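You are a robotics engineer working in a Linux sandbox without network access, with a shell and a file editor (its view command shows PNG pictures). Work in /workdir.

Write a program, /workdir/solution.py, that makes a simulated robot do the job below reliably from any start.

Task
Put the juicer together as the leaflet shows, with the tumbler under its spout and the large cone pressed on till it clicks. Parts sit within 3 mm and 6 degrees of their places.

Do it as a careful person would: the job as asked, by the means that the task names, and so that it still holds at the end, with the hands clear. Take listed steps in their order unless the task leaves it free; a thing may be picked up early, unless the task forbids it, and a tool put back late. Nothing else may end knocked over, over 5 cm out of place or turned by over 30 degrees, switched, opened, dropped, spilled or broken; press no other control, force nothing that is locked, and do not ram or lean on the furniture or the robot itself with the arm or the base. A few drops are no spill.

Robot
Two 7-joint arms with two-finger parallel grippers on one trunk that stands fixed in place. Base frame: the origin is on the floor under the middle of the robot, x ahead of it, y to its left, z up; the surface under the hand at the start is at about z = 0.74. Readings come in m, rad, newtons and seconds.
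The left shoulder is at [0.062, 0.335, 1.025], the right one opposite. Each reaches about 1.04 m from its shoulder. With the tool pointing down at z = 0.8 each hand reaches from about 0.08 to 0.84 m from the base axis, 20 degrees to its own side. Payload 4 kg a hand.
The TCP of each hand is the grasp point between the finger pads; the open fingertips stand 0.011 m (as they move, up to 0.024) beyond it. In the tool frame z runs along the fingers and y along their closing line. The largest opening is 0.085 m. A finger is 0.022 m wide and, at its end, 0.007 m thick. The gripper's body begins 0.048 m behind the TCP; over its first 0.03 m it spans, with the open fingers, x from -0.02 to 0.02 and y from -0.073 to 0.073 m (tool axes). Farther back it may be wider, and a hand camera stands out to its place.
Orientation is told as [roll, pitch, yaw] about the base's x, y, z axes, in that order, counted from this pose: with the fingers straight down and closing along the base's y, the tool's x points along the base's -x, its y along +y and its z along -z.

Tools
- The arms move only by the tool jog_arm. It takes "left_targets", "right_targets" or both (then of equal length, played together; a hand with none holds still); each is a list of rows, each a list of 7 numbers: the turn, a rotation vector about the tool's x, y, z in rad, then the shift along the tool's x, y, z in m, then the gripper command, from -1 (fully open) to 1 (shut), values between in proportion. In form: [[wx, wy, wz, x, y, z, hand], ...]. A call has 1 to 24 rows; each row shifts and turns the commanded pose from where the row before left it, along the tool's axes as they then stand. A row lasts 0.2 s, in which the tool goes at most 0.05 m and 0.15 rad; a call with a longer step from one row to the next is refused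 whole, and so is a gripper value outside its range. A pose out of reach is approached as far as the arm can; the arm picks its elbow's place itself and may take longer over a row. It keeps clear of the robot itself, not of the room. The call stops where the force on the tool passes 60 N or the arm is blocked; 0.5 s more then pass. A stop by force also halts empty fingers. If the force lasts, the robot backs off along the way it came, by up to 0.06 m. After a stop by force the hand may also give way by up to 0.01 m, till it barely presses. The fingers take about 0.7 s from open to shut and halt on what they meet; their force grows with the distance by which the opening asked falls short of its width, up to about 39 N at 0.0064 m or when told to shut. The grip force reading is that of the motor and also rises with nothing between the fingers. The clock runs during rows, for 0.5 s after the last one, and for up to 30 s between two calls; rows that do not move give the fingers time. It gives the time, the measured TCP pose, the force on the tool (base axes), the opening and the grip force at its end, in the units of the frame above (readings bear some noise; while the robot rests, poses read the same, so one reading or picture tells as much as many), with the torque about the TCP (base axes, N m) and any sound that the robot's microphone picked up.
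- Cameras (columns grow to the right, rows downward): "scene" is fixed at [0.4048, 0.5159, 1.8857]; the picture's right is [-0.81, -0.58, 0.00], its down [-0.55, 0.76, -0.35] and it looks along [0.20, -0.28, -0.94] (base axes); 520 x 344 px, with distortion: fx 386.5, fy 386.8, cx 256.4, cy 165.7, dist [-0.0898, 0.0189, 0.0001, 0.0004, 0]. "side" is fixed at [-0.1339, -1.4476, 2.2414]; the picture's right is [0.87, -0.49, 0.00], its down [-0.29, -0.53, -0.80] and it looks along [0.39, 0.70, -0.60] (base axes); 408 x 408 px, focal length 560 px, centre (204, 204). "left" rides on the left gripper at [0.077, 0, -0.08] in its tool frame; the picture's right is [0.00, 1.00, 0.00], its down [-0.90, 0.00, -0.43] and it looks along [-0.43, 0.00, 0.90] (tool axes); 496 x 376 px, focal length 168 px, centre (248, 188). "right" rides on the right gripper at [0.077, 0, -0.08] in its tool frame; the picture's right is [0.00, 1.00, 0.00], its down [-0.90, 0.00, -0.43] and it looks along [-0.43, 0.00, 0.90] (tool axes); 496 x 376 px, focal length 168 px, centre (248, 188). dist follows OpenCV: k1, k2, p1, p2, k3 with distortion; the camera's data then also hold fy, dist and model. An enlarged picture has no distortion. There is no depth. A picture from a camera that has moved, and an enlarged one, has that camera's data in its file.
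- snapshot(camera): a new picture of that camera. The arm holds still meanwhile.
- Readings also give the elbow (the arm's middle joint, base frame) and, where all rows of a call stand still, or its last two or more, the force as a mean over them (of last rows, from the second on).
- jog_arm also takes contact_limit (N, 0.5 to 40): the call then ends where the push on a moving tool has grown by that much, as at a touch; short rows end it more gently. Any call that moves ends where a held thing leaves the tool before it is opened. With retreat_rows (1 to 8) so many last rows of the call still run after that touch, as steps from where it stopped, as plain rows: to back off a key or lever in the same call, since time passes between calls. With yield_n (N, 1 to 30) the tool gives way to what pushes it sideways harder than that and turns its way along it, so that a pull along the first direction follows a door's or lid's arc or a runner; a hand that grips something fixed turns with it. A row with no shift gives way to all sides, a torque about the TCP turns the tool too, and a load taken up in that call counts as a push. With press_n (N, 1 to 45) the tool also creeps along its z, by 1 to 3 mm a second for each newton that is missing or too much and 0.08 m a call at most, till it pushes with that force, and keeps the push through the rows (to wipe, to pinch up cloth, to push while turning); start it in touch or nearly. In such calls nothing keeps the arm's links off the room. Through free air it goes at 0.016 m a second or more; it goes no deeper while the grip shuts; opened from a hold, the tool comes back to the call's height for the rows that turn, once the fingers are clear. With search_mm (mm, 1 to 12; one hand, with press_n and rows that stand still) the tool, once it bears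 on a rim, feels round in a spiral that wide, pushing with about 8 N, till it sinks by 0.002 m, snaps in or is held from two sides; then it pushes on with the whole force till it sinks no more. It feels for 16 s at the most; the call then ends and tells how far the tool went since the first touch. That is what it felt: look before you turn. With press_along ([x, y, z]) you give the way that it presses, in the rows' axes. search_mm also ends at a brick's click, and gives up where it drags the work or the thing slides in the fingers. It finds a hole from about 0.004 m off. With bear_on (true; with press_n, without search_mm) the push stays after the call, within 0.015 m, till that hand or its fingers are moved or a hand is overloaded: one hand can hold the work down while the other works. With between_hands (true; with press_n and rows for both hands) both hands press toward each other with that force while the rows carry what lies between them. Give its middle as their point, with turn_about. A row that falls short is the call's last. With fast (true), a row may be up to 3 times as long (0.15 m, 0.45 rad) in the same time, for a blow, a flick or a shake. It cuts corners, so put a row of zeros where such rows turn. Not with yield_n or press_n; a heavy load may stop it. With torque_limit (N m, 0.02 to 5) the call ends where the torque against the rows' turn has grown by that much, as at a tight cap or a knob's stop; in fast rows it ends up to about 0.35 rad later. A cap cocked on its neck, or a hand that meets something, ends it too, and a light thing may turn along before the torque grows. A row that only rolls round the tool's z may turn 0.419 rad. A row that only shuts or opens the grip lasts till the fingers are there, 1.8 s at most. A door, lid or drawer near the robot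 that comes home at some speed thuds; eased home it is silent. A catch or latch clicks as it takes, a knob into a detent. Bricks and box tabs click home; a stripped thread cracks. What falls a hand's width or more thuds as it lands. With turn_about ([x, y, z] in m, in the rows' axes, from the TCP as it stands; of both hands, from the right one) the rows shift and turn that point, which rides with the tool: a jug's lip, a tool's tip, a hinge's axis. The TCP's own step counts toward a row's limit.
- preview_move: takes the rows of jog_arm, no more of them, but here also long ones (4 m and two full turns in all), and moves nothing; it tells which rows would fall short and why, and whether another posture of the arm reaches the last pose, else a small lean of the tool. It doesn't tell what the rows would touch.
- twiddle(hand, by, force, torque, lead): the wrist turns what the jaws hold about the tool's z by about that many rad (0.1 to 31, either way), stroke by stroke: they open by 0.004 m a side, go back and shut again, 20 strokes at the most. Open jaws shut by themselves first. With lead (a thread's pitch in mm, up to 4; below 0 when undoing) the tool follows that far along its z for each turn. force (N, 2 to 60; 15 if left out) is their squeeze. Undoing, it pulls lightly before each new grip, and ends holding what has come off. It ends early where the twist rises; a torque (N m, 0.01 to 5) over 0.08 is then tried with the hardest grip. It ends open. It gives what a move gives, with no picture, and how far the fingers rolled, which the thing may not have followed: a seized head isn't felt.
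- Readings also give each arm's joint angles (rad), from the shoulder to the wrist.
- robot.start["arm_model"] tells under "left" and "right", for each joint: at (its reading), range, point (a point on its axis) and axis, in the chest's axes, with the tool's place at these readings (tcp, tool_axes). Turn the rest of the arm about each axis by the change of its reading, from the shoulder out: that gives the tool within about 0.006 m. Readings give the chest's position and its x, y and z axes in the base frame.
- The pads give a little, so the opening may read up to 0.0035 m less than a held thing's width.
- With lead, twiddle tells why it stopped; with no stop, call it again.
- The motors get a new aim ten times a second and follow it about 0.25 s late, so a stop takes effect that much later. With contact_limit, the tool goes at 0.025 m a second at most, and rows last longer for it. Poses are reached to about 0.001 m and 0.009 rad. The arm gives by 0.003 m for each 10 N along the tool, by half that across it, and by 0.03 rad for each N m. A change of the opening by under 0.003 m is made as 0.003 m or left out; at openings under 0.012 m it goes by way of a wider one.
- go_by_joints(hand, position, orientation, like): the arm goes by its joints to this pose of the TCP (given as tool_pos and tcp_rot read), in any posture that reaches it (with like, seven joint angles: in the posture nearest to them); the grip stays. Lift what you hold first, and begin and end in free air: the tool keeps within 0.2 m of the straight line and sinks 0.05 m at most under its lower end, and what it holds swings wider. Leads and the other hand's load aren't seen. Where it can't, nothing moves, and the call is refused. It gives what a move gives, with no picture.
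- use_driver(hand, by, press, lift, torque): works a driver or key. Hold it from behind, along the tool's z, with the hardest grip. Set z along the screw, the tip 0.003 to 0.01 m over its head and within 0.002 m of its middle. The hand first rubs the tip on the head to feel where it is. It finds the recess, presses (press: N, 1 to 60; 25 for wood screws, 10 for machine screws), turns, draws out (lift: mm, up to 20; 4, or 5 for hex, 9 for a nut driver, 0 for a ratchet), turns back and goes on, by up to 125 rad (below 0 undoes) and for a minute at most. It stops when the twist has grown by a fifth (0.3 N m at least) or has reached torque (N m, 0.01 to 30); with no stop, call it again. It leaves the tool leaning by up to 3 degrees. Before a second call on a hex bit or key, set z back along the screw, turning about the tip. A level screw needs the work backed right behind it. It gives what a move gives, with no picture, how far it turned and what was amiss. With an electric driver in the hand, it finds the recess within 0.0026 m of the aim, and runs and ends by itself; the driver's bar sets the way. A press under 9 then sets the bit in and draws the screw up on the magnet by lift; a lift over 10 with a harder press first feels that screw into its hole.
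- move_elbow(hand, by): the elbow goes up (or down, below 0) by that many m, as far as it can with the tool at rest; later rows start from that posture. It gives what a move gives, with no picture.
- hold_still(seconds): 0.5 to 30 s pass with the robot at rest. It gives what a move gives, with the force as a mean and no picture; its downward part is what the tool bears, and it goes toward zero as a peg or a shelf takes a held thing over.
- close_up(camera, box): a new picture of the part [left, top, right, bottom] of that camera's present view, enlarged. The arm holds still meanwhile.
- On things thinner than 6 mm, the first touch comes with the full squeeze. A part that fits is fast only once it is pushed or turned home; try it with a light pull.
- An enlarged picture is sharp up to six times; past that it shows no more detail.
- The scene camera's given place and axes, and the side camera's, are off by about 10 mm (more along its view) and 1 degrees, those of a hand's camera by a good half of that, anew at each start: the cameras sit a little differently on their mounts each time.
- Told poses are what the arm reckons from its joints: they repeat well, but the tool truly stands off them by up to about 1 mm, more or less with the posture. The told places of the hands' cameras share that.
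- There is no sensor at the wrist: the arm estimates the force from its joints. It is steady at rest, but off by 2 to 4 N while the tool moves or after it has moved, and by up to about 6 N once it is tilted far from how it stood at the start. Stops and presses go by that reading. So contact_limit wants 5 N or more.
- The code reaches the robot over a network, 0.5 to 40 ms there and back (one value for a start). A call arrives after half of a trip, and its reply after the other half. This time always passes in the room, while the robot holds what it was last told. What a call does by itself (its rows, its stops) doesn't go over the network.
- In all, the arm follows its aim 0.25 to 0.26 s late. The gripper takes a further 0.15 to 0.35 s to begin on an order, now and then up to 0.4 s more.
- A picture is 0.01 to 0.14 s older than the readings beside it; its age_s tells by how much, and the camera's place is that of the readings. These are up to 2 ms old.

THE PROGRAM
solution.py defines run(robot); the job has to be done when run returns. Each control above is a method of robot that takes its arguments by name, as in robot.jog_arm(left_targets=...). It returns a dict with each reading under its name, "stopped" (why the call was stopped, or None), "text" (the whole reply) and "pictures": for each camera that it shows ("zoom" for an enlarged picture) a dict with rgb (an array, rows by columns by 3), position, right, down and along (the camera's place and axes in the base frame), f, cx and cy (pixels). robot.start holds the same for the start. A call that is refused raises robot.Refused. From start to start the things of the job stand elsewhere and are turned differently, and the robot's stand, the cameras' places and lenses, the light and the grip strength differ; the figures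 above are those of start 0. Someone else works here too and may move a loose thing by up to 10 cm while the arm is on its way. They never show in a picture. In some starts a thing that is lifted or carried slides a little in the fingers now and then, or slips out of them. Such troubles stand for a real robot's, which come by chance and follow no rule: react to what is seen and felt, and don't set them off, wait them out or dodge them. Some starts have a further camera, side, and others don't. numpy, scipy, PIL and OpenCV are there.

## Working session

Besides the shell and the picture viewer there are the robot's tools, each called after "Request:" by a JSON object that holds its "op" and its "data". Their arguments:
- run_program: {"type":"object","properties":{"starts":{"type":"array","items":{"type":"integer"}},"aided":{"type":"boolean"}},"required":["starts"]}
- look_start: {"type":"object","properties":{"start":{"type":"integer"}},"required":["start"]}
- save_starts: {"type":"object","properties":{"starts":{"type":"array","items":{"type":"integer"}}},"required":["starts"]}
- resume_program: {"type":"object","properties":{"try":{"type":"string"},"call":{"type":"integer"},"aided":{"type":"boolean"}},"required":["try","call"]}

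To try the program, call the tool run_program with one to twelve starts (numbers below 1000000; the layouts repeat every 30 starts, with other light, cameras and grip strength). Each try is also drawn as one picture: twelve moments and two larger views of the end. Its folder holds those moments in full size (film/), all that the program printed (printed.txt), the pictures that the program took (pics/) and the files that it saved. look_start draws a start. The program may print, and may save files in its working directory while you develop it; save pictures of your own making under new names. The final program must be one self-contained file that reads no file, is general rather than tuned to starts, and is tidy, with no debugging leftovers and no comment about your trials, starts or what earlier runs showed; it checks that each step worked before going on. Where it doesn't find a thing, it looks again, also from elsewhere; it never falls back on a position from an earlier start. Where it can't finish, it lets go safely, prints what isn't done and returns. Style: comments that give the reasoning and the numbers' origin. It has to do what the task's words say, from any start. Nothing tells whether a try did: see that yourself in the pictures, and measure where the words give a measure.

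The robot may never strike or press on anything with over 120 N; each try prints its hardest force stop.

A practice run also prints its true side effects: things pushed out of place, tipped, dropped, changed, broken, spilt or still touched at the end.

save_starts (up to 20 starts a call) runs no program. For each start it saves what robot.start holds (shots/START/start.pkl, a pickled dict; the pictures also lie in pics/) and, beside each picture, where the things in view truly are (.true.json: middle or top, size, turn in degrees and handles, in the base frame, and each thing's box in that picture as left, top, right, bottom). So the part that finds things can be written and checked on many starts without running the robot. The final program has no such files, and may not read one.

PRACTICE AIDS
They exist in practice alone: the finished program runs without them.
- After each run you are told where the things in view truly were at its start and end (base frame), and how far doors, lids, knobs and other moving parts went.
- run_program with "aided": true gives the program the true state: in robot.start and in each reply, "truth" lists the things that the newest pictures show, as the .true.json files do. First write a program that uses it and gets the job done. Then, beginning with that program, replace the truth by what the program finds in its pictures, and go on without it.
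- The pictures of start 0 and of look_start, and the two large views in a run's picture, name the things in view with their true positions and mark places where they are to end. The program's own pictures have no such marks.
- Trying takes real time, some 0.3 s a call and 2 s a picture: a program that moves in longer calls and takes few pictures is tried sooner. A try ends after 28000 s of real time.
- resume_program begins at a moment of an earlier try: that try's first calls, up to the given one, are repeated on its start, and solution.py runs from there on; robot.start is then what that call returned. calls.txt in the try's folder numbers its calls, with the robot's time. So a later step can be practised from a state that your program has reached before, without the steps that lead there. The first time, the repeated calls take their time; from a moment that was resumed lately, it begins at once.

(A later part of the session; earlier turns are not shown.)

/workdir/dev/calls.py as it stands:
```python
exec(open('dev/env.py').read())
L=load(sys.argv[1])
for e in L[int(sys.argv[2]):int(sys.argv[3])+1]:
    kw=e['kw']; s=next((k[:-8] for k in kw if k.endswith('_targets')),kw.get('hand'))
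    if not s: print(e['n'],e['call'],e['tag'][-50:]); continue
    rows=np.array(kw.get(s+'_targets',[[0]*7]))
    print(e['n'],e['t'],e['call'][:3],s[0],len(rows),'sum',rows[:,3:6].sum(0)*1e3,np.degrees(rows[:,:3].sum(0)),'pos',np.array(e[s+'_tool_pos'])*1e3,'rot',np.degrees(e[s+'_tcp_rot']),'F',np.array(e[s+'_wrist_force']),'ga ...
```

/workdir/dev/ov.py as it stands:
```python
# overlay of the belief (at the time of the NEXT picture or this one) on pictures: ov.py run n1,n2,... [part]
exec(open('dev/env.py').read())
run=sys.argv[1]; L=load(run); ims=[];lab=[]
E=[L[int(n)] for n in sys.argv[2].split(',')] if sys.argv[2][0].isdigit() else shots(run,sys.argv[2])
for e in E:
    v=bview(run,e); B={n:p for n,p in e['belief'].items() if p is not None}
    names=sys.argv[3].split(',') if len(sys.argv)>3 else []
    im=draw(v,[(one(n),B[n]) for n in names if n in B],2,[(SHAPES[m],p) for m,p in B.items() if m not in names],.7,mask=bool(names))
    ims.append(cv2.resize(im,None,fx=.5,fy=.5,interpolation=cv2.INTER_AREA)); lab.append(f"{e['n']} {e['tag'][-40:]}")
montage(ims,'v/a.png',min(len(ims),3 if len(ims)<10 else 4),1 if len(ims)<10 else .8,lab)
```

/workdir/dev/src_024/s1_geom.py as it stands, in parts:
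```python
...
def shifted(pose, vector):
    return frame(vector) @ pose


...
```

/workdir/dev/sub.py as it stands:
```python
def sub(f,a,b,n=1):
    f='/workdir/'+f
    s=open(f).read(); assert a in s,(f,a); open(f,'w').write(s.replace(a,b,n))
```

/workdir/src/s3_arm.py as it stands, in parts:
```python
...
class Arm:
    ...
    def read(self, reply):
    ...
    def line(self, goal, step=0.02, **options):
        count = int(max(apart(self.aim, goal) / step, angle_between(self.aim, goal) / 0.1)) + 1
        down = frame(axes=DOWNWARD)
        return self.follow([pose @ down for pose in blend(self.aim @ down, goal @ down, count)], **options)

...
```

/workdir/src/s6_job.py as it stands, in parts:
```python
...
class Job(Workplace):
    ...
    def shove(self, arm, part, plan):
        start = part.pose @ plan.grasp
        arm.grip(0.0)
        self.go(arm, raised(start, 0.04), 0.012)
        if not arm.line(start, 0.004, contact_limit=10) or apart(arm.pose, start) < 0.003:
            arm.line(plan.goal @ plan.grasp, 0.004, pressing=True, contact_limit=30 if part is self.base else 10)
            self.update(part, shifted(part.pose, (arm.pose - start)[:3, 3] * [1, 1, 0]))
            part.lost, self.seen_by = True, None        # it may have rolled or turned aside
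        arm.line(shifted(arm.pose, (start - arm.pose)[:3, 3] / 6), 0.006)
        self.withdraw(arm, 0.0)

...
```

```bash
cd /workdir && awk '$1>=198 && $1<=470' runs/024_start62/trace.txt | cut -c1-170
```

```text
 198  396.4      fit confirm1 shaft 0.75 tilt 0.0/0 err [-0.2  0.4 -0.0] yaw -0.3 moved [0.1 0.2 0.0]
 198  396.4    misfit 0.13 TRUE rel [ -0.1  -0.1 105.0] yaw 0 tilt 0
 198  396.4  attend ======== bowl
 198  396.4    examine bowl
 200  399.8      fit confirm1 bowl 0.80 tilt 0.0/0 err [ 0.2 -0.5  0.0] yaw -0.1 moved [-1.3 -1.8  0.0]
 200  399.8    misfit 27.02 
 200  399.8    take left lean 15/15
 203  405.4      fit measure1 bowl 0.80 tilt 0.0/0 err [ 0.1 -0.8  0.0] yaw -0.1 moved [-0.2 -0.3  0.0]
 210  410.4      fit measure1 bowl 0.72 tilt 0.0/0 err [ 0.2 -0.3  0.0] yaw -0.1 moved [0.2 0.5 0.0]
 211  411.9    take gap 31.6
 213  412.8    fit check_hold1 bowl 0.72 tilt 0.0/0 err [-0.5  0.0 -0.5] yaw -0.1 moved [-0.1  0.1  0.0]
 213  412.8    seat 
 216  419.9      fit check_hold1 bowl 0.64 tilt 0.4/1 err [-0.9  1.8  0.4] yaw -7.1 moved [-0.9  0.3  0.0]
 217  419.9      work_in TRUE rel [  0.9  -0.6 184.0] yaw 7 tilt 1
 223  430.5        lower 5.0 F [1.1 0.3 0.6] 
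 224  430.5        fit check_hold1 bowl 0.68 tilt 5.4/5 err [-0.2  1.9 -0.5] yaw -7.8 moved [-1.1  0.2  0.1]
 230  437.3        lower 4.9 F [0.4 0.7 0.3] 
 231  437.3        fit check_hold1 bowl 0.64 tilt 5.5/6 err [-0.7  2.3 -0.4] yaw -7.1 moved [-1.3  0.3  0.3]
 237  443.9        lower 5.3 F [-0.5  0.9  1.3] 
 238  443.9        fit check_hold1 bowl 0.71 tilt 5.6/5 err [-0.2  1.8 -0.1] yaw -7.9 moved [-1.3  0.5  0.3]
 242  450.0        lower 4.8 F [-1.4 -1.2  0.7] 
 243  450.0        fit check_hold1 bowl 0.71 tilt 5.8/6 err [-0.3  1.8 -0.4] yaw -7.2 moved [-1.4  0.4  0.4]
 249  457.1        lower 8.4 F [-0.4 -0.1 -0.4] 
 250  457.1        fit check_hold1 bowl 0.66 tilt 0.4/2 err [-0.1  1.9 -0.6] yaw -8.0 moved [-0.3  0.1 -0.0]
 257  476.6        STOP stopped in row 3 (left hand): it sank and bears again, or is held from two sides; the commanded pose is now th
 257  476.6        lower 4.7 F [-0.1  0.6  0.2] searched
 258  476.6        fit check_hold1 bowl 0.67 tilt 4.0/5 err [-0.2  2.2 -1.2] yaw -7.9 moved [0.0 0.1 0.0]
 265  499.5        lower 8.4 F [ 3.4 -3.2  7.2] searched
 266  499.5        fit check_hold1 bowl 0.63 tilt 0.8/2 err [-0.8  2.1 -1.6] yaw -7.7 moved [-0.1  0.0  0.0]
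 273  523.2        lower 8.1 F [-0.5 -4.7  7.7] searched
 274  523.2        fit check_hold1 bowl 0.64 tilt 0.9/2 err [-0.7  1.5 -0.9] yaw -7.8 moved [-0.0  0.0  0.0]
 281  546.3        lower 5.5 F [-0.7  2.9  8.2] searched
 282  546.3        fit check_hold1 bowl 0.67 tilt 2.8/4 err [-1.1  1.9 -2.0] yaw -7.3 moved [-0.0  0.0 -0.0]
 289  569.7        lower 7.6 F [-1.5 -0.8  7.4] searched
 290  569.7        fit check_hold1 bowl 0.62 tilt 0.6/3 err [-0.2  2.3 -1.3] yaw -7.2 moved [-0.1  0.1  0.0]
 291  571.2        TROUBLE in work_in it does not go down
 292  571.2    set_down 
 296  578.7      fit check_hold1 bowl 0.76 tilt 0.2/3 err [ 2.2  0.1 -1.4] yaw -7.4 moved [0.1 0.0 0.0]
 298  582.5      lower 1.4 F [ 0.3  1.9 -2.1] 
 302  587.5    examine base
 304  590.8      fit confirm1 base 0.76 tilt 0.0/0 err [-0.1 -0.1 -0.0] yaw 0.6 moved [-0.3  0.3  0.0]
 304  590.8    examine bowl
 306  593.8      fit confirm1 bowl 0.78 tilt 0.0/0 err [-0.3 -0.4 -0.0] yaw -0.4 moved [-0.2 -1.3  0.0]
 306  593.8    misfit 33.29 
 306  593.8    take left lean 15/15
 309  597.5      fit measure1 bowl 0.81 tilt 0.0/0 err [-0.3  0.2  0.0] yaw -0.4 moved [0.0 0.6 0.0]
 316  602.5      fit measure1 bowl 0.86 tilt 0.0/0 err [-0.2  0.0  0.0] yaw -0.4 moved [ 0.1 -0.1  0.0]
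 317  604.0    take gap 31.6
 319  604.9    fit check_hold1 bowl 0.87 tilt 0.0/0 err [-0.5  0.1  0.2] yaw -0.4 moved [ 0.0 -0.0  0.0]
 319  604.9    seat 
 322  612.0      fit check_hold1 bowl 0.67 tilt 0.0/0 err [-0.2 -0.6 -0.6] yaw -0.4 moved [ 0.0 -0.0  0.0]
 323  612.0      work_in TRUE rel [ -1.0  -1.1 186.0] yaw 1 tilt 0
 329  622.7        lower -0.0 F [0.0 0.6 1.1] 
 329  622.7      work_in [-0.8  0.3 -0.0]
 334  627.9    examine bowl
 336  630.3      fit sight_juicer1 base 0.65 tilt 0.0/0 err [-0.3 -0.6  0.0] yaw -0.3 moved [-0.2 -1.1  0.0]
 337  630.3      fit confirm1 bowl 0.79 tilt 0.0/0 err [-0.8 -0.8  0.0] yaw 0.0 moved [-0.6 -0.3  0.0]
 337  630.3    misfit 0.13 TRUE rel [ -0.0  -0.7 105.0] yaw 0 tilt 0
 337  630.3  attend ======== strainer
 337  630.3    examine strainer
 340  638.2      fit confirm1 strainer 0.87 tilt 0.0/0 err [ 0.5 -0.9  0.0] moved [-0.5 -1.6  0.0]
 340  638.2    misfit 28.89 
 340  638.2    take left lean 20/20
 344  649.2      fit measure1 strainer 0.79 tilt 0.0/0 err [ 0.1 -0.3  0.0] moved [-0.4  0.6  0.0]
 351  655.1      fit measure1 strainer 0.77 tilt 0.0/0 err [-0.2 -0.3  0.0] moved [-0.4 -0.0  0.0]
 352  656.6    take gap 3.9
 354  657.7    fit check_hold1 strainer 0.77 tilt 0.0/0 err [-0.8 -0.3  0.3] moved [ 0.0 -0.4  0.0]
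 354  657.7    seat 
 355  660.5      STOP stopped in row 7 (left hand): the held thing left the tool; the commanded pose is now the measured one
 355  660.5      TROUBLE in seat it slipped out of the fingers
 358  665.4    examine base
 360  667.5      fit confirm1 base 0.74 tilt 0.0/0 err [-0.6 -0.3  0.0] yaw -0.2 moved [-0.3  0.4  0.0]
 360  667.5    examine strainer
 360  667.5      look_round [715.7 -96.0 740.0] 0.2
 367  683.5      candidates strainer 1  z0 tilt 0.0/0 err [-0.9 -0.5  0.0]
 370  697.2      fit confirm1 strainer 0.88 tilt 0.0/0 err [-1.2 -0.8  0.0] moved [-0.3 -0.3  0.0]
 370  697.2    misfit 30.88 
 370  697.2    take left lean 20/20
 373  701.2      fit measure1 strainer 0.85 tilt 0.0/0 err [-0.8 -0.6  0.0] moved [0.4 0.2 0.0]
 378  705.0      fit measure1 strainer 0.81 tilt 0.0/0 err [-0.9 -0.6  0.0] moved [-0.1 -0.0  0.0]
 379  706.6    take gap 3.6
 381  707.5    fit check_hold1 strainer 0.84 tilt 0.1/0 err [-0.6  0.3 -0.4] moved [ 1.7 -0.1  0.0]
 381  707.5    seat 
 384  714.8      fit check_hold1 strainer 0.77 tilt 0.2/0 err [-0.5  0.1  0.5] moved [-0.0  0.2  0.0]
 385  714.8      work_in TRUE rel [  0.8   0.9 187.0] yaw 50 tilt 0
 390  723.4        lower 0.1 F [-1.4  0.2  2.0] 
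 390  723.4      work_in [1.1 0.3 0.1]
 395  728.4    examine strainer
 398  729.6      fit confirm1 strainer 0.76 tilt 0.0/0 err [ 0.2 -1.1  0.0] moved [ 0.9 -0.5  0.0]
 398  729.6    misfit 0.15 TRUE rel [ -0.1  -0.1 130.0] yaw 50 tilt 0
 398  729.6  attend ======== small cone
 398  729.6    examine small cone
 400  733.1      fit confirm1 small cone 0.84 tilt 0.0/0 err [-0.6  0.2  0.0] yaw -24.1 moved [0.3 1.3 0.0]
 400  733.1    STOP! shove [ 52.0 -30.0   0.0]
 400  733.1    shove base
 408  751.0    shove [-4.6  7.7  0.0]
 408  751.0    examine base
 408  751.0      look_round [717.9  48.0 740.0] 0.2
 413  762.8        unwind left
 416  770.0      fit examine3 base 0.35 tilt 0.0/0 err [-0.5 -0.8  0.0] yaw -0.6 moved [-45.8  17.8   0.0]
 419  778.4      fit confirm1 base 0.35 tilt 0.0/0 err [ 0.3 -1.3  0.0] yaw -0.6 moved [ 0.9 -0.5  0.0]
 421  782.5      fit confirm2 base 0.43 tilt 0.0/0 err [ 0.5 -1.0  0.0] yaw -0.6 moved [ 1.1 -0.2  0.0]
 423  788.0      fit confirm3 base 0.41 tilt 0.0/0 err [-0.1 -0.2  0.0] yaw -1.9 moved [ 0.4 -0.2  0.0]
 423  788.0      candidates base 1  z0 tilt 0.0/0 err [-0.6 -0.7 -0.0] yaw -0.3
 425  805.3      fit confirm1 base 0.30 tilt 0.0/0 err [-0.5  0.9 -0.0] yaw -0.8 moved [0.1 1.2 0.0]
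 427  809.4      fit confirm2 base 0.38 tilt 0.0/0 err [ 0.1  0.3 -0.0] yaw -1.5 moved [0.7 0.2 0.0]
 429  814.1      fit confirm3 base 0.39 tilt 0.0/0 err [-0.0 -0.0 -0.0] yaw -1.5 moved [ 0.6 -0.1  0.0]
 429  814.1      survey left
 435  824.4      survey right
 443  842.4      candidates base 1  z0 tilt 0.0/0 err [ 1.0 -0.6  0.0] yaw -0.7
 446  866.6      fit confirm1 base 0.31 tilt 0.0/0 err [0.5 0.1 0.0] yaw -1.5 moved [-0.4  0.3  0.0]
 448  870.7      fit confirm2 base 0.40 tilt 0.0/0 err [ 0.5 -0.6  0.0] yaw -0.7 moved [-0.5  0.0  0.0]
 450  875.4      fit confirm3 base 0.38 tilt 0.0/0 err [ 0.4 -0.6  0.0] yaw -0.7 moved [-0.6  0.0  0.0]
 450  875.4      survey left
 456  886.4      survey right
 464  897.5      candidates base 1  z0 tilt 0.0/0 err [ 0.9 -0.7  0.0] yaw -0.7
 467  920.9      fit confirm1 base 0.32 tilt 0.0/0 err [0.3 0.2 0.0] yaw -1.6 moved [-0.6  0.3  0.0]
 469  925.8      fit confirm2 base 0.41 tilt 0.0/0 err [ 0.0 -0.1  0.0] yaw -1.7 moved [-0.8 -0.1  0.0]
```

```bash
cd /workdir && python dev/calls.py 024_start62 400 409 | cut -c1-220; python dev/ov.py 024_start62 213,216,224 "bowl"
```

```text
400 close_up d:small cone/examine:small cone/confirm:small cone
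401 735.7 jog l 1 sum [0.0 0.0 0.0] [0.0 0.0 0.0] pos [411.5 327.7 855.5] rot [-0.3 25.1 89.6] F [-1.5  1.5  0.3] gap 0.0 {}   
402 738.4 jog l 7 sum [ 111.3 -169.4   86.8] [ -6.5 -24.3  30.0] pos [552.4 162.2 807.7] rot [ 0.0 -0.3 59.6] F [-0.7  0.9 -0.1] gap 0.0 {}   
403 741.3 jog l 11 sum [ 0.0  0.0 40.0] [0.0 0.0 0.0] pos [552.0 162.2 768.1] rot [ 0.0 -0.2 59.6] F [ 0.1 -0.2  1.3] gap 0.0 {'contact_limit': 10}   
404 745.4 jog l 18 sum [  0.0 -70.0   0.0] [0.0 0.0 0.0] pos [607.9 132.6 768.8] rot [ 0.2 -0.4 59.7] F [-13.5  11.1   7.2] gap 0.0 {'contact_limit': 30}   
405 747.4 jog l 4 sum [-3.6 18.2 -0.9] [-0.2 -0.4  0.3] pos [598.6 138.1 768.4] rot [ 0.2 -0.4 59.7] F [-1.0  0.5  0.7] gap 0.0 {}   
406 748.1 jog l 1 sum [0.0 0.0 0.0] [-0.0  0.0  0.0] pos [598.9 138.3 768.7] rot [ 0.2 -0.4 59.7] F [-1.0  0.5  0.8] gap 0.0 {}   
407 749.2 jog l 3 sum [ -0.2   0.1 -33.3] [0.0 0.0 0.0] pos [598.9 138.1 802.0] rot [ 0.2 -0.4 59.7] F [-0.4  0.1  0.3] gap 0.0 {}   
408 751.0 jog l 1 sum [0.0 0.0 0.0] [0.0 0.0 0.0] pos [597.8 138.9 801.1] rot [ 0.2 -0.4 59.7] F [-3.6  1.1  0.1] gap 0.0843 {}   
409 754.9 jog l 17 sum [  95.2  -74.3 -156.3] [ 16.2  16.6 -90.4] pos [687.6  64.9 984.4] rot [ -0.4  25.4 149.6] F [-1.3 -0.1  0.8] gap 0.0848 {}   
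```

View /workdir/v/a.png

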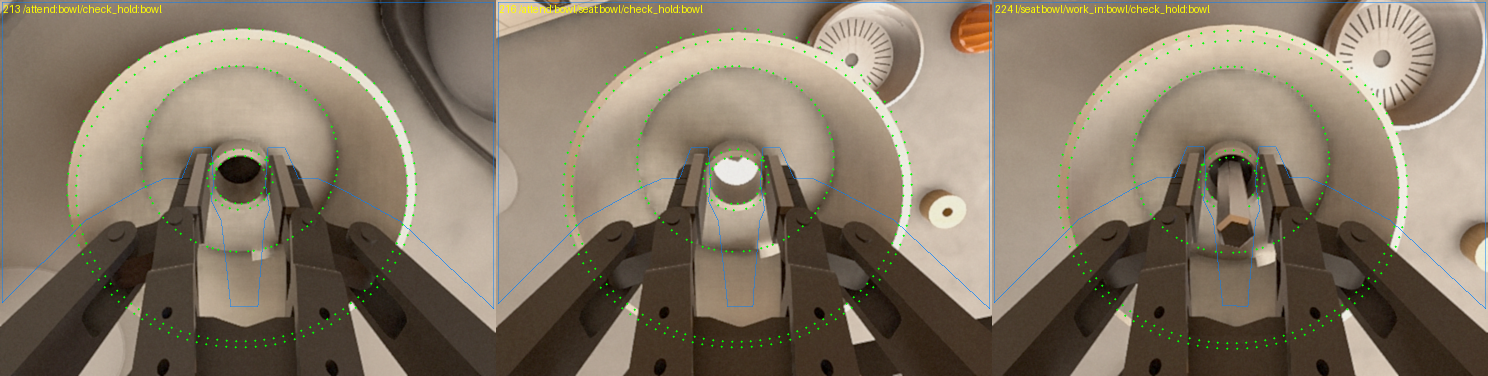

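```bash
cd /workdir && cat > /tmp/e.py <<'E'
exec(open('dev/sub.py').read())
sub('src/s6_job.py','''        arm.line(shifted(arm.pose, (start - arm.pose)[:3, 3] / 6), 0.006)
''','''        arm.line(start, 0.006)      # back first, or the rising fingers might catch under the spout
''')
E
python /tmp/e.py; for s in 64 70 72 91; do echo == $s; grep -E "STOP|TROUBLE|HEARD|attend|END|plan_" runs/024_start$s/trace.txt | grep -v "touch\|contact" | cut -c1-130 | head -60; done; grep -B3 "misfit.*TRUE" runs/024_start{68,90}/trace.txt | grep -A2 tumbler | cut -c1-150
```

```text
== 64
  32   62.4  attend ======== base
  34   96.7  attend ======== block
  66  141.3  attend ======== tumbler
  82  165.2      STOP stopped in row 3 (right hand): the held thing left the tool; the commanded pose is now the measured one
  82  165.2      TROUBLE in seat it slipped out of the fingers
 132  249.9  attend ======== shaft
 163  290.3  attend ======== bowl
 197  339.9  attend ======== strainer
 200  348.4    STOP! shove [-30.0 -52.0   0.0]
 250  442.6  attend ======== small cone
 282  479.3  attend ======== large cone
 302  509.8      STOP! dropping large cone at [ 49.2 207.0 143.5]
 303  511.1      HEARD thud
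 305  514.6      STOP! lies TRUE rel [-158.6  184.7  -17.0] yaw 109 tilt 115
 306  515.9      TROUBLE in seat it slipped out of the fingers
 320  554.2    plan_nudge right cost 0.2 lean 105 goal [ 753.6 -136.3  775.3] tilt 115
 340  605.1    plan_relay right cost 4.7 lean 80 goal [ 692.2 -243.4  754.5] tilt 30
 378  661.0      STOP stopped in row 16 (right hand): the held thing left the tool; the commanded pose is now the measured one
 378  661.0      TROUBLE in seat it slipped out of the fingers
 431  743.0      HEARD snap
 433  746.4  attend ======== cover
 472  801.0  attend ======== tumbler
 477  810.3  END OK 1.7 real 1356 cpu 143
== 70
  32   62.0  attend ======== base
  36   98.7  attend ======== block
  57  134.4      STOP! dropping block at [213.4 -86.0 140.0]
  60  139.1      STOP! lies TRUE rel [330.1 -48.6   0.0] yaw 20 tilt 0
  61  140.3      TROUBLE in seat it slipped out of the fingers
  78  207.9    plan_nudge right cost 0.0 lean -180 goal [429.0 188.9 756.0] tilt 180
 128  321.7  attend ======== tumbler
 162  366.1  attend ======== shaft
 196  412.1  attend ======== bowl
 282  518.7  attend ======== strainer
 298  538.3      STOP stopped in row 15 (left hand): the held thing left the tool; the commanded pose is now the measured one
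 298  538.3      TROUBLE in seat it slipped out of the fingers
 332  642.5      TROUBLE in take it is no longer where it was
 352  688.3      TROUBLE in take it is no longer where it was
 373  738.0      TROUBLE in take it is no longer where it was
 393  787.2      TROUBLE in take it is no longer where it was
 413  833.4      TROUBLE in take it is no longer where it was
 439  885.0      TROUBLE in take it is not between the fingers
 462  942.9      TROUBLE in take it is no longer where it was
 520 1064.1  attend ======== small cone
 564 1120.8  attend ======== large cone
 566 1125.5    STOP! shove [-30.0  52.0   0.0]
 609 1218.7      STOP! dropping large cone at [112.4 282.5 146.2]
 610 1220.1      HEARD thud
 612 1223.6      STOP! lies TRUE rel [  5.1 112.0 -25.0] yaw -60 tilt 115
 613 1224.8      TROUBLE in seat it slipped out of the fingers
 635 1291.7    plan_nudge None
 635 1291.7    plan_relay left cost 9.4 lean 80 goal [660.0 -45.5 754.5] tilt 30
 650 1320.2      STOP stopped in row 8 (left hand): the held thing left the tool; the commanded pose is now the measured one
 650 1320.2      TROUBLE in set_down it slipped out of the fingers
 673 1387.0    plan_relay left cost 0.1 lean 120 goal [515.7 -44.0 775.3] tilt 115
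 697 1428.8    plan_relay right cost 4.5 lean 95 goal [547.8 -43.4 754.5] tilt 30
 783 1578.5      HEARD snap
 785 1582.2  attend ======== cover
 819 1628.7  attend ======== tumbler
 824 1638.4  END OK 2.7 real 2720 cpu 357
== 72
  34   60.5  attend ======== base
  37   97.5  attend ======== block
  39  102.6    plan_relay left cost 0.1 lean 0 goal [620.0 330.0 740.0] tilt 0
  56  125.9      STOP! dropping block at [ -18.2 -292.0  143.7]
  57  127.2      HEARD thud
  59  130.7      STOP! lies 
  60  131.8      TROUBLE in set_down it slipped out of the fingers
  81  208.2    plan_nudge None
  81  208.2    plan_relay None
  81  208.2    plan_nudge None
  81  208.2    plan_room left cost 0.0 lean 0 goal [503.4  92.1 740.0] tilt 0
 107  256.4    plan_relay None
 107  256.4    plan_nudge left cost 0.0 lean -180 goal [657.1 403.5 756.0] tilt 180
 143  367.9    plan_relay None
 143  367.9    plan_nudge left cost 0.1 lean 168 goal [660.1 325.5 756.0] tilt 180
 174  467.3    plan_relay None
 174  467.3    plan_nudge left cost 0.1 lean -168 goal [662.6 263.7 756.0] tilt 180
 198  549.9    plan_relay None
 198  549.9    plan_nudge left cost 0.4 lean -163 goal [583.3 281.7 756.0] tilt 180
 224  637.9    plan_relay left cost 7.2 lean 155 goal [620.0 298.0 766.9] tilt 90
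 254  690.4    plan_relay left cost 1.9 lean -65 goal [620.0 294.0 752.8] tilt 30
 308  773.0  attend ======== tumbler
 343  822.2  attend ======== shaft
 383  886.1  attend ======== bowl
 385  889.7    STOP! shove [-52.0 -30.0   0.0]
 438  976.1  attend ======== strainer
 475 1032.4  attend ======== small cone
 509 1087.7  attend ======== large cone
 532 1126.3      STOP! dropping large cone at [  3.6 171.3 147.2]
 533 1127.8      HEARD thud
 535 1131.3      STOP! lies TRUE rel [ -7.6 273.2 -28.0] yaw -138 tilt 115
 536 1132.4      TROUBLE in seat it slipped out of the fingers
 552 1175.4    plan_nudge right cost 0.1 lean 98 goal [ 373.4 -201.1  775.3] tilt 115
 580 1253.0    plan_relay left cost 3.4 lean 80 goal [ 387.8 -176.6  754.5] tilt 30
 678 1463.5      HEARD snap
 680 1466.7  attend ======== cover
 714 1508.9  attend ======== tumbler
 720 1518.8  END OK 1.9 real 2564 cpu 392
== 91
  32   59.7  attend ======== base
  34   93.6  attend ======== block
  67  138.0  attend ======== tumbler
  97  197.2      STOP stopped in row 5 (right hand): the held thing left the tool; the commanded pose is now the measured one
  97  197.2      TROUBLE in seat it slipped out of the fingers
 148  283.9  attend ======== shaft
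 174  328.0      STOP stopped in row 10 (right hand): the held thing left the tool; the commanded pose is now the measured one
 174  328.0      TROUBLE in seat it slipped out of the fingers
 192  382.6    plan_relay right cost 0.1 lean 90 goal [ 603.5 -201.4  746.0] tilt 90
 220  434.4    plan_relay right cost 4.3 lean -55 goal [ 497.6 -258.9  744.0] tilt 0
 275  508.7  attend ======== bowl
 277  512.5    plan_relay left cost 0.2 lean 10 goal [700.0 130.0 740.0] tilt 0
 333  587.9  attend ======== strainer
 352  616.2      STOP stopped in row 6 (right hand): the held thing left the tool; the commanded pose is now the measured one
 352  616.2      TROUBLE in seat it slipped out of the fingers
 390  670.6  attend ======== small cone
 428  715.0  attend ======== large cone
 430  720.2    STOP! shove [60.0  0.0  0.0]
 468  790.7      STOP! dropping large cone at [ 40.3 190.7 142.7]
 469  792.0      HEARD thud
 471  795.5      STOP! lies TRUE rel [200.8 336.1 -25.0] yaw -42 tilt 115
 472  796.7      TROUBLE in seat it slipped out of the fingers
 514  937.7    plan_nudge right cost 0.1 lean 98 goal [ 426.9 -410.3  775.3] tilt 115
 541 1014.0    plan_relay right cost 4.5 lean 85 goal [ 420.0 -365.5  754.5] tilt 30
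 631 1174.6      HEARD snap
 631 1174.6      STOP stopped in row 1 (right hand): the arm was blocked; the commanded pose is now the measured one
 633 1177.7  attend ======== cover
 651 1211.1      STOP stopped in row 19 (right hand): the held thing left the tool; the commanded pose is now the measured one
 651 1211.1      TROUBLE in seat it slipped out of the fingers
 700 1284.5  attend ======== tumbler
 771 1454.1  END ['cover'] 3.3 real 2471 cpu 332
runs/024_start68/trace.txt- 144  267.0    examine tumbler
runs/024_start68/trace.txt- 146  268.6      fit sight_juicer1 base 0.82 tilt 0.0/0 err [-0.5  0.2  0.0] yaw -0.1 moved [ 0.2 -0.0  0.0]
runs/024_start68/trace.txt- 147  268.6      fit confirm1 tumbler 0.91 tilt 0.0/0 err [-0.1 -0.2  0.0] moved [0.5 0.4 0.0]
runs/024_start68/trace.txt: 147  268.6    misfit 0.12 TRUE rel [110.0  -0.6  30.0] yaw -87 tilt 0
--
--
runs/024_start90/trace.txt- 147  332.9    examine tumbler
runs/024_start90/trace.txt- 149  334.8      fit sight_juicer1 base 0.84 tilt 0.0/0 err [ 0.8  0.3 -0.0] yaw 0.4 moved [-0.0 -0.5  0.0]
runs/024_start90/trace.txt- 150  334.8      fit confirm1 tumbler 0.88 tilt 0.0/0 err [1.5 1.1 0.0] moved [0.8 0.4 0.0]
runs/024_start90/trace.txt: 150  334.8    misfit 0.29 TRUE rel [110.0   0.8  30.0] yaw -138 tilt 0
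--
```

```bash
cd /workdir && tail -qn1 runs/02[1234]_start*/trace.txt | cut -c13-60 | tr '\n' ';'; echo; awk '$1>=633' runs/024_start91/trace.txt | cut -c1-150; awk '$1>=785' runs/024_start70/trace.txt | cut -c1-150
```

```text
 END OK 1.6 real 2208 cpu 143; END ['cover'] 236.1 real 5833 cpu 812; END OK 1.3 real 2300 cpu 131; END OK 1.5 real 2559 cpu 230; END OK 1.0 real 2282 cpu 148; END OK 1.8 real 2367 cpu 161; END ['shaft', 'bowl', 'strainer', 'small cone',; END ['tumbler', 'bowl', 'strainer', 'small cone; END ['shaft'] 1.4 real 4349 cpu 807; END OK 1.4 real 2147 cpu 156; END OK 2.4 real 4157 cpu 514; END ['shaft', 'bowl', 'strainer', 'small cone',; END OK 1.6 real 1443 cpu 124; END OK 1.7 real 1587 cpu 113; END OK 1.1 real 1460 cpu 122; END OK 1.5 real 1384 cpu 103; END OK 1.4 real 1369 cpu 112; END OK 1.2 real 1245 cpu 96; END OK 2.0 real 1378 cpu 106; END ['bowl', 'strainer', 'small cone', 'large c; END OK 1.6 real 1459 cpu 109; END OK 1.2 real 1418 cpu 107; END OK 1.6 real 1475 cpu 109; END OK 1.1 real 1464 cpu 101; END ['block', 'tumbler', 'shaft', 'bowl', 'stra; END ['large cone', 'cover'] 438.7 real 2823 cpu; END OK 1.9 real 2370 cpu 161; END ['large cone', 'cover'] 465.7 real 2527 cpu; END ['shaft'] 1.8 real 2356 cpu 192; END ['large cone', 'cover'] 400.9 real 2320 cpu; END ['block', 'tumbler', 'shaft', 'bowl', 'stra; END ['shaft'] 1.5 real 2875 cpu 337; END ['bowl', 'strainer', 'cover'] 140.6 real 32; END OK 1.7 real 1356 cpu 143; END ['tumbler', 'large cone', 'cover'] 378.0 re; END OK 2.7 real 2720 cpu 357; END OK 1.9 real 2564 cpu 392; END ['tumbler', 'large cone', 'cover'] 1066.5 r; END ['cover'] 3.3 real 2471 cpu 332; END ['shaft', 'bowl', 'strainer', 'small cone',;
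 633 1177.7    click ok
 633 1177.7  attend ======== cover
 633 1177.7    examine cover
 636 1185.2      fit confirm1 cover 0.65 tilt 0.0/0 err [1.1 1.1 0.0] moved [0.9 1.5 0.0]
 639 1194.8      fit confirm2 cover 0.82 tilt 0.0/0 err [-0.6 -0.2  0.0] moved [-0.8  0.2  0.0]
 639 1194.8    misfit 63.09 
 639 1194.8    take right lean 35/35
 642 1200.2      fit measure1 cover 0.75 tilt 0.0/0 err [-0.2  0.3  0.0] moved [0.4 0.5 0.0]
 647 1203.6      fit measure1 cover 0.84 tilt 0.0/0 err [-0.2  0.2  0.0] moved [ 0.0 -0.0  0.0]
 648 1205.1    take gap 24.0
 650 1206.0    fit check_hold1 cover 0.81 tilt 0.1/0 err [-0.1  0.1  0.1] moved [-0.2 -0.1  0.0]
 650 1206.0    seat 
 651 1211.1      STOP stopped in row 19 (right hand): the held thing left the tool; the commanded pose is now the measured one
 651 1211.1      TROUBLE in seat it slipped out of the fingers
 654 1215.3    examine base
 656 1217.8      fit confirm1 base 0.56 tilt 0.0/0 err [0.3 0.9 0.0] yaw 0.4 moved [ 0.4 -0.0  0.0]
 658 1222.1      fit confirm2 base 0.59 tilt 0.0/0 err [0.4 0.7 0.0] yaw 0.6 moved [ 0.6 -0.1  0.0]
 660 1227.7      fit confirm3 base 0.63 tilt 0.0/0 err [0.5 0.7 0.0] yaw 0.6 moved [ 0.6 -0.1  0.0]
 660 1227.7    examine cover
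 660 1227.7      look_round [737.1  99.5 740.0] 0.2
 666 1242.4      candidates cover 1  z0 tilt 0.0/0 err [ 1.0 -0.3  0.0]
 668 1247.3      fit confirm1 cover 0.74 tilt 0.0/0 err [ 0.8 -0.0  0.0] moved [-0.2  0.3  0.0]
 668 1247.3    misfit 34.67 
 668 1247.3    take right lean 35/35
 671 1250.4      fit measure1 cover 0.73 tilt 0.0/0 err [-0.4  0.1  0.0] moved [-1.2  0.1  0.0]
 678 1255.4      fit measure1 cover 0.82 tilt 0.0/0 err [-0.1 -0.2  0.0] moved [ 0.3 -0.2  0.0]
 679 1257.4    take gap 24.0
 681 1258.3    fit check_hold1 cover 0.84 tilt 0.4/0 err [ 0.3 -0.0  0.4] moved [ 0.1 -0.0  3.5]
 681 1258.3    seat 
 684 1265.5      fit check_hold1 cover 0.79 tilt 0.6/0 err [ 0.2 -0.1  0.3] moved [ 0.1 -0.0  0.0]
 685 1265.5      work_in TRUE rel [ -1.1  -0.9 211.0] yaw 65 tilt 0
 690 1274.1        lower 0.0 F [-2.6 -2.6  3.3] 
 690 1274.1      work_in [ 1.5 -0.4  0.0]
 695 1279.2    examine cover
 698 1280.9      fit confirm1 cover 0.71 tilt 0.0/0 err [ 0.1 -0.4  0.0] moved [ 0.8 -0.7  0.0]
 700 1284.5      fit confirm2 cover 0.81 tilt 0.0/0 err [1.2 0.2 0.0] moved [ 1.9 -0.1  0.0]
 700 1284.5    misfit 0.27 TRUE rel [ -1.1  -0.9 156.0] yaw 64 tilt 0
 700 1284.5  attend ======== tumbler
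 700 1284.5    examine tumbler
 703 1289.4      fit confirm1 tumbler 0.26 tilt 0.0/0 err [-4.1  1.0  0.0] moved [12.1 -7.3  0.0]
 706 1298.0      fit confirm2 tumbler 0.32 tilt 0.0/0 err [-4.0  2.1  0.0] moved [12.2 -6.2  0.0]
 708 1304.4      fit confirm3 tumbler 0.30 tilt 0.0/0 err [-4.0  1.0  0.0] moved [12.2 -7.4  0.0]
 708 1304.4      look_round [659.8 -75.7 740.0] 0.2
 714 1318.1      candidates tumbler 0 .08/.05 z0 None
 714 1318.1      candidates tumbler 2 .48/.47 z0.008 tilt 84.4/0 err [ -8.8   4.2 -28.4]
 716 1349.8      fit confirm1 tumbler 0.48 tilt 84.4/0 err [ -5.2   6.6 -28.4] moved [3.9 5.1 0.0]
 718 1354.4      unwind right
 721 1362.0      fit confirm2 tumbler 0.35 tilt 84.4/0 err [ -5.9   0.9 -28.4] moved [ 3.3 -0.9  0.0]
 724 1372.1      fit confirm3 tumbler 0.43 tilt 89.1/0 err [ -5.2   8.1 -42.1] moved [  4.2   8.5 -10.9]
 728 1382.5      fit confirm1 tumbler 0.47 tilt 3.1/0 err [-2.1  0.6 -1.6] moved [-0.3  0.8  0.0]
 731 1392.1      fit confirm2 tumbler 0.67 tilt 0.0/0 err [-0.1  0.5 -0.0] moved [3.5 0.5 1.5]
 733 1399.3      fit confirm3 tumbler 0.68 tilt 0.0/0 err [-0.2  0.2  0.5] moved [3.5 0.1 2.0]
 733 1399.3    misfit 5.90 TRUE rel [92.7  6.0 30.0] yaw -65 tilt 0
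 733 1399.3    take right lean -15/-15
 738 1415.8      fit measure1 tumbler 0.78 tilt 0.0/0 err [-0.1  0.3  0.5] moved [0.1 0.2 0.0]
 745 1421.1      fit measure1 tumbler 0.81 tilt 0.0/0 err [-0.5  0.5  0.5] moved [-0.4  0.2  0.0]
 746 1423.2    take gap 53.2
 750 1426.7    fit check_hold1 tumbler 0.88 tilt 0.0/0 err [ 0.2  0.2 -0.1] moved [ 0.1 -0.3  0.0]
 750 1426.7    seat 
 752 1429.9      fit check_hold1 tumbler 0.88 tilt 0.1/0 err [0.0 0.1 0.2] moved [ 0.0 -0.0  0.0]
 755 1433.1      work_in TRUE rel [149.6  -0.1  44.0] yaw -67 tilt 0
 760 1437.5        lower 0.4 F [-1.6 -1.5  1.7] 
 760 1437.5      work_in [1.4 1.3 0.4]
 765 1442.8    examine tumbler
 769 1449.6      fit confirm1 tumbler 0.73 tilt 0.0/0 err [-0.6 -0.6  0.0] moved [-0.4 -0.3  0.0]
 769 1449.6    misfit 0.15 TRUE rel [109.4  -0.3  30.0] yaw -67 tilt 0
 771 1454.1  END ['cover'] 3.3 real 2471 cpu 332
 785 1582.2    click ok
 785 1582.2  attend ======== cover
 785 1582.2    examine cover
 787 1585.4      fit confirm1 cover 0.67 tilt 0.0/0 err [ 1.4 -1.1  0.0] moved [ 0.8 -0.6  0.0]
 789 1588.9      fit confirm2 cover 0.83 tilt 0.0/0 err [ 1.5 -1.4  0.0] moved [ 0.8 -0.9  0.0]
 789 1588.9    misfit 57.08 
 789 1588.9    take left lean 10/10
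 792 1595.3      fit measure1 cover 0.83 tilt 0.0/0 err [ 0.3 -0.4  0.0] moved [-1.2  1.0  0.0]
 799 1600.2      fit measure1 cover 0.79 tilt 0.0/0 err [ 0.6 -0.5  0.0] moved [ 0.3 -0.1  0.0]
 800 1601.8    take gap 23.9
 802 1602.7    fit check_hold1 cover 0.76 tilt 0.1/0 err [ 0.6 -0.2  0.2] moved [-0.2  0.3  0.0]
 802 1602.7    seat 
 805 1610.3      fit check_hold1 cover 0.69 tilt 0.3/0 err [ 0.3 -0.3  0.3] moved [0.0 0.1 0.0]
 806 1610.3      work_in TRUE rel [  1.0   0.8 213.0] yaw -32 tilt 0
 809 1617.6        lower 0.2 F [ 2.0 -0.6  1.0] 
 809 1617.6      work_in [ 0.7 -0.6  0.2]
 814 1623.1    examine cover
 817 1624.7      fit confirm1 cover 0.67 tilt 0.0/0 err [0.5 0.5 0.0] moved [ 1.1 -0.2  0.0]
 819 1628.7      fit confirm2 cover 0.77 tilt 0.0/0 err [ 0.5 -0.2  0.0] moved [ 1.1 -0.9  0.0]
 819 1628.7    misfit 0.20 TRUE rel [ -2.1   1.7 156.0] yaw -32 tilt 0
 819 1628.7  attend ======== tumbler
 819 1628.7    examine tumbler
 822 1635.0      fit confirm1 tumbler 0.76 tilt 0.0/0 err [-0.0 -0.5 -0.0] moved [-1.6 -0.0  0.0]
 822 1635.0    misfit 0.86 TRUE rel [111.0   1.6  30.0] yaw 28 tilt 0
 824 1638.4  END OK 2.7 real 2720 cpu 357
```

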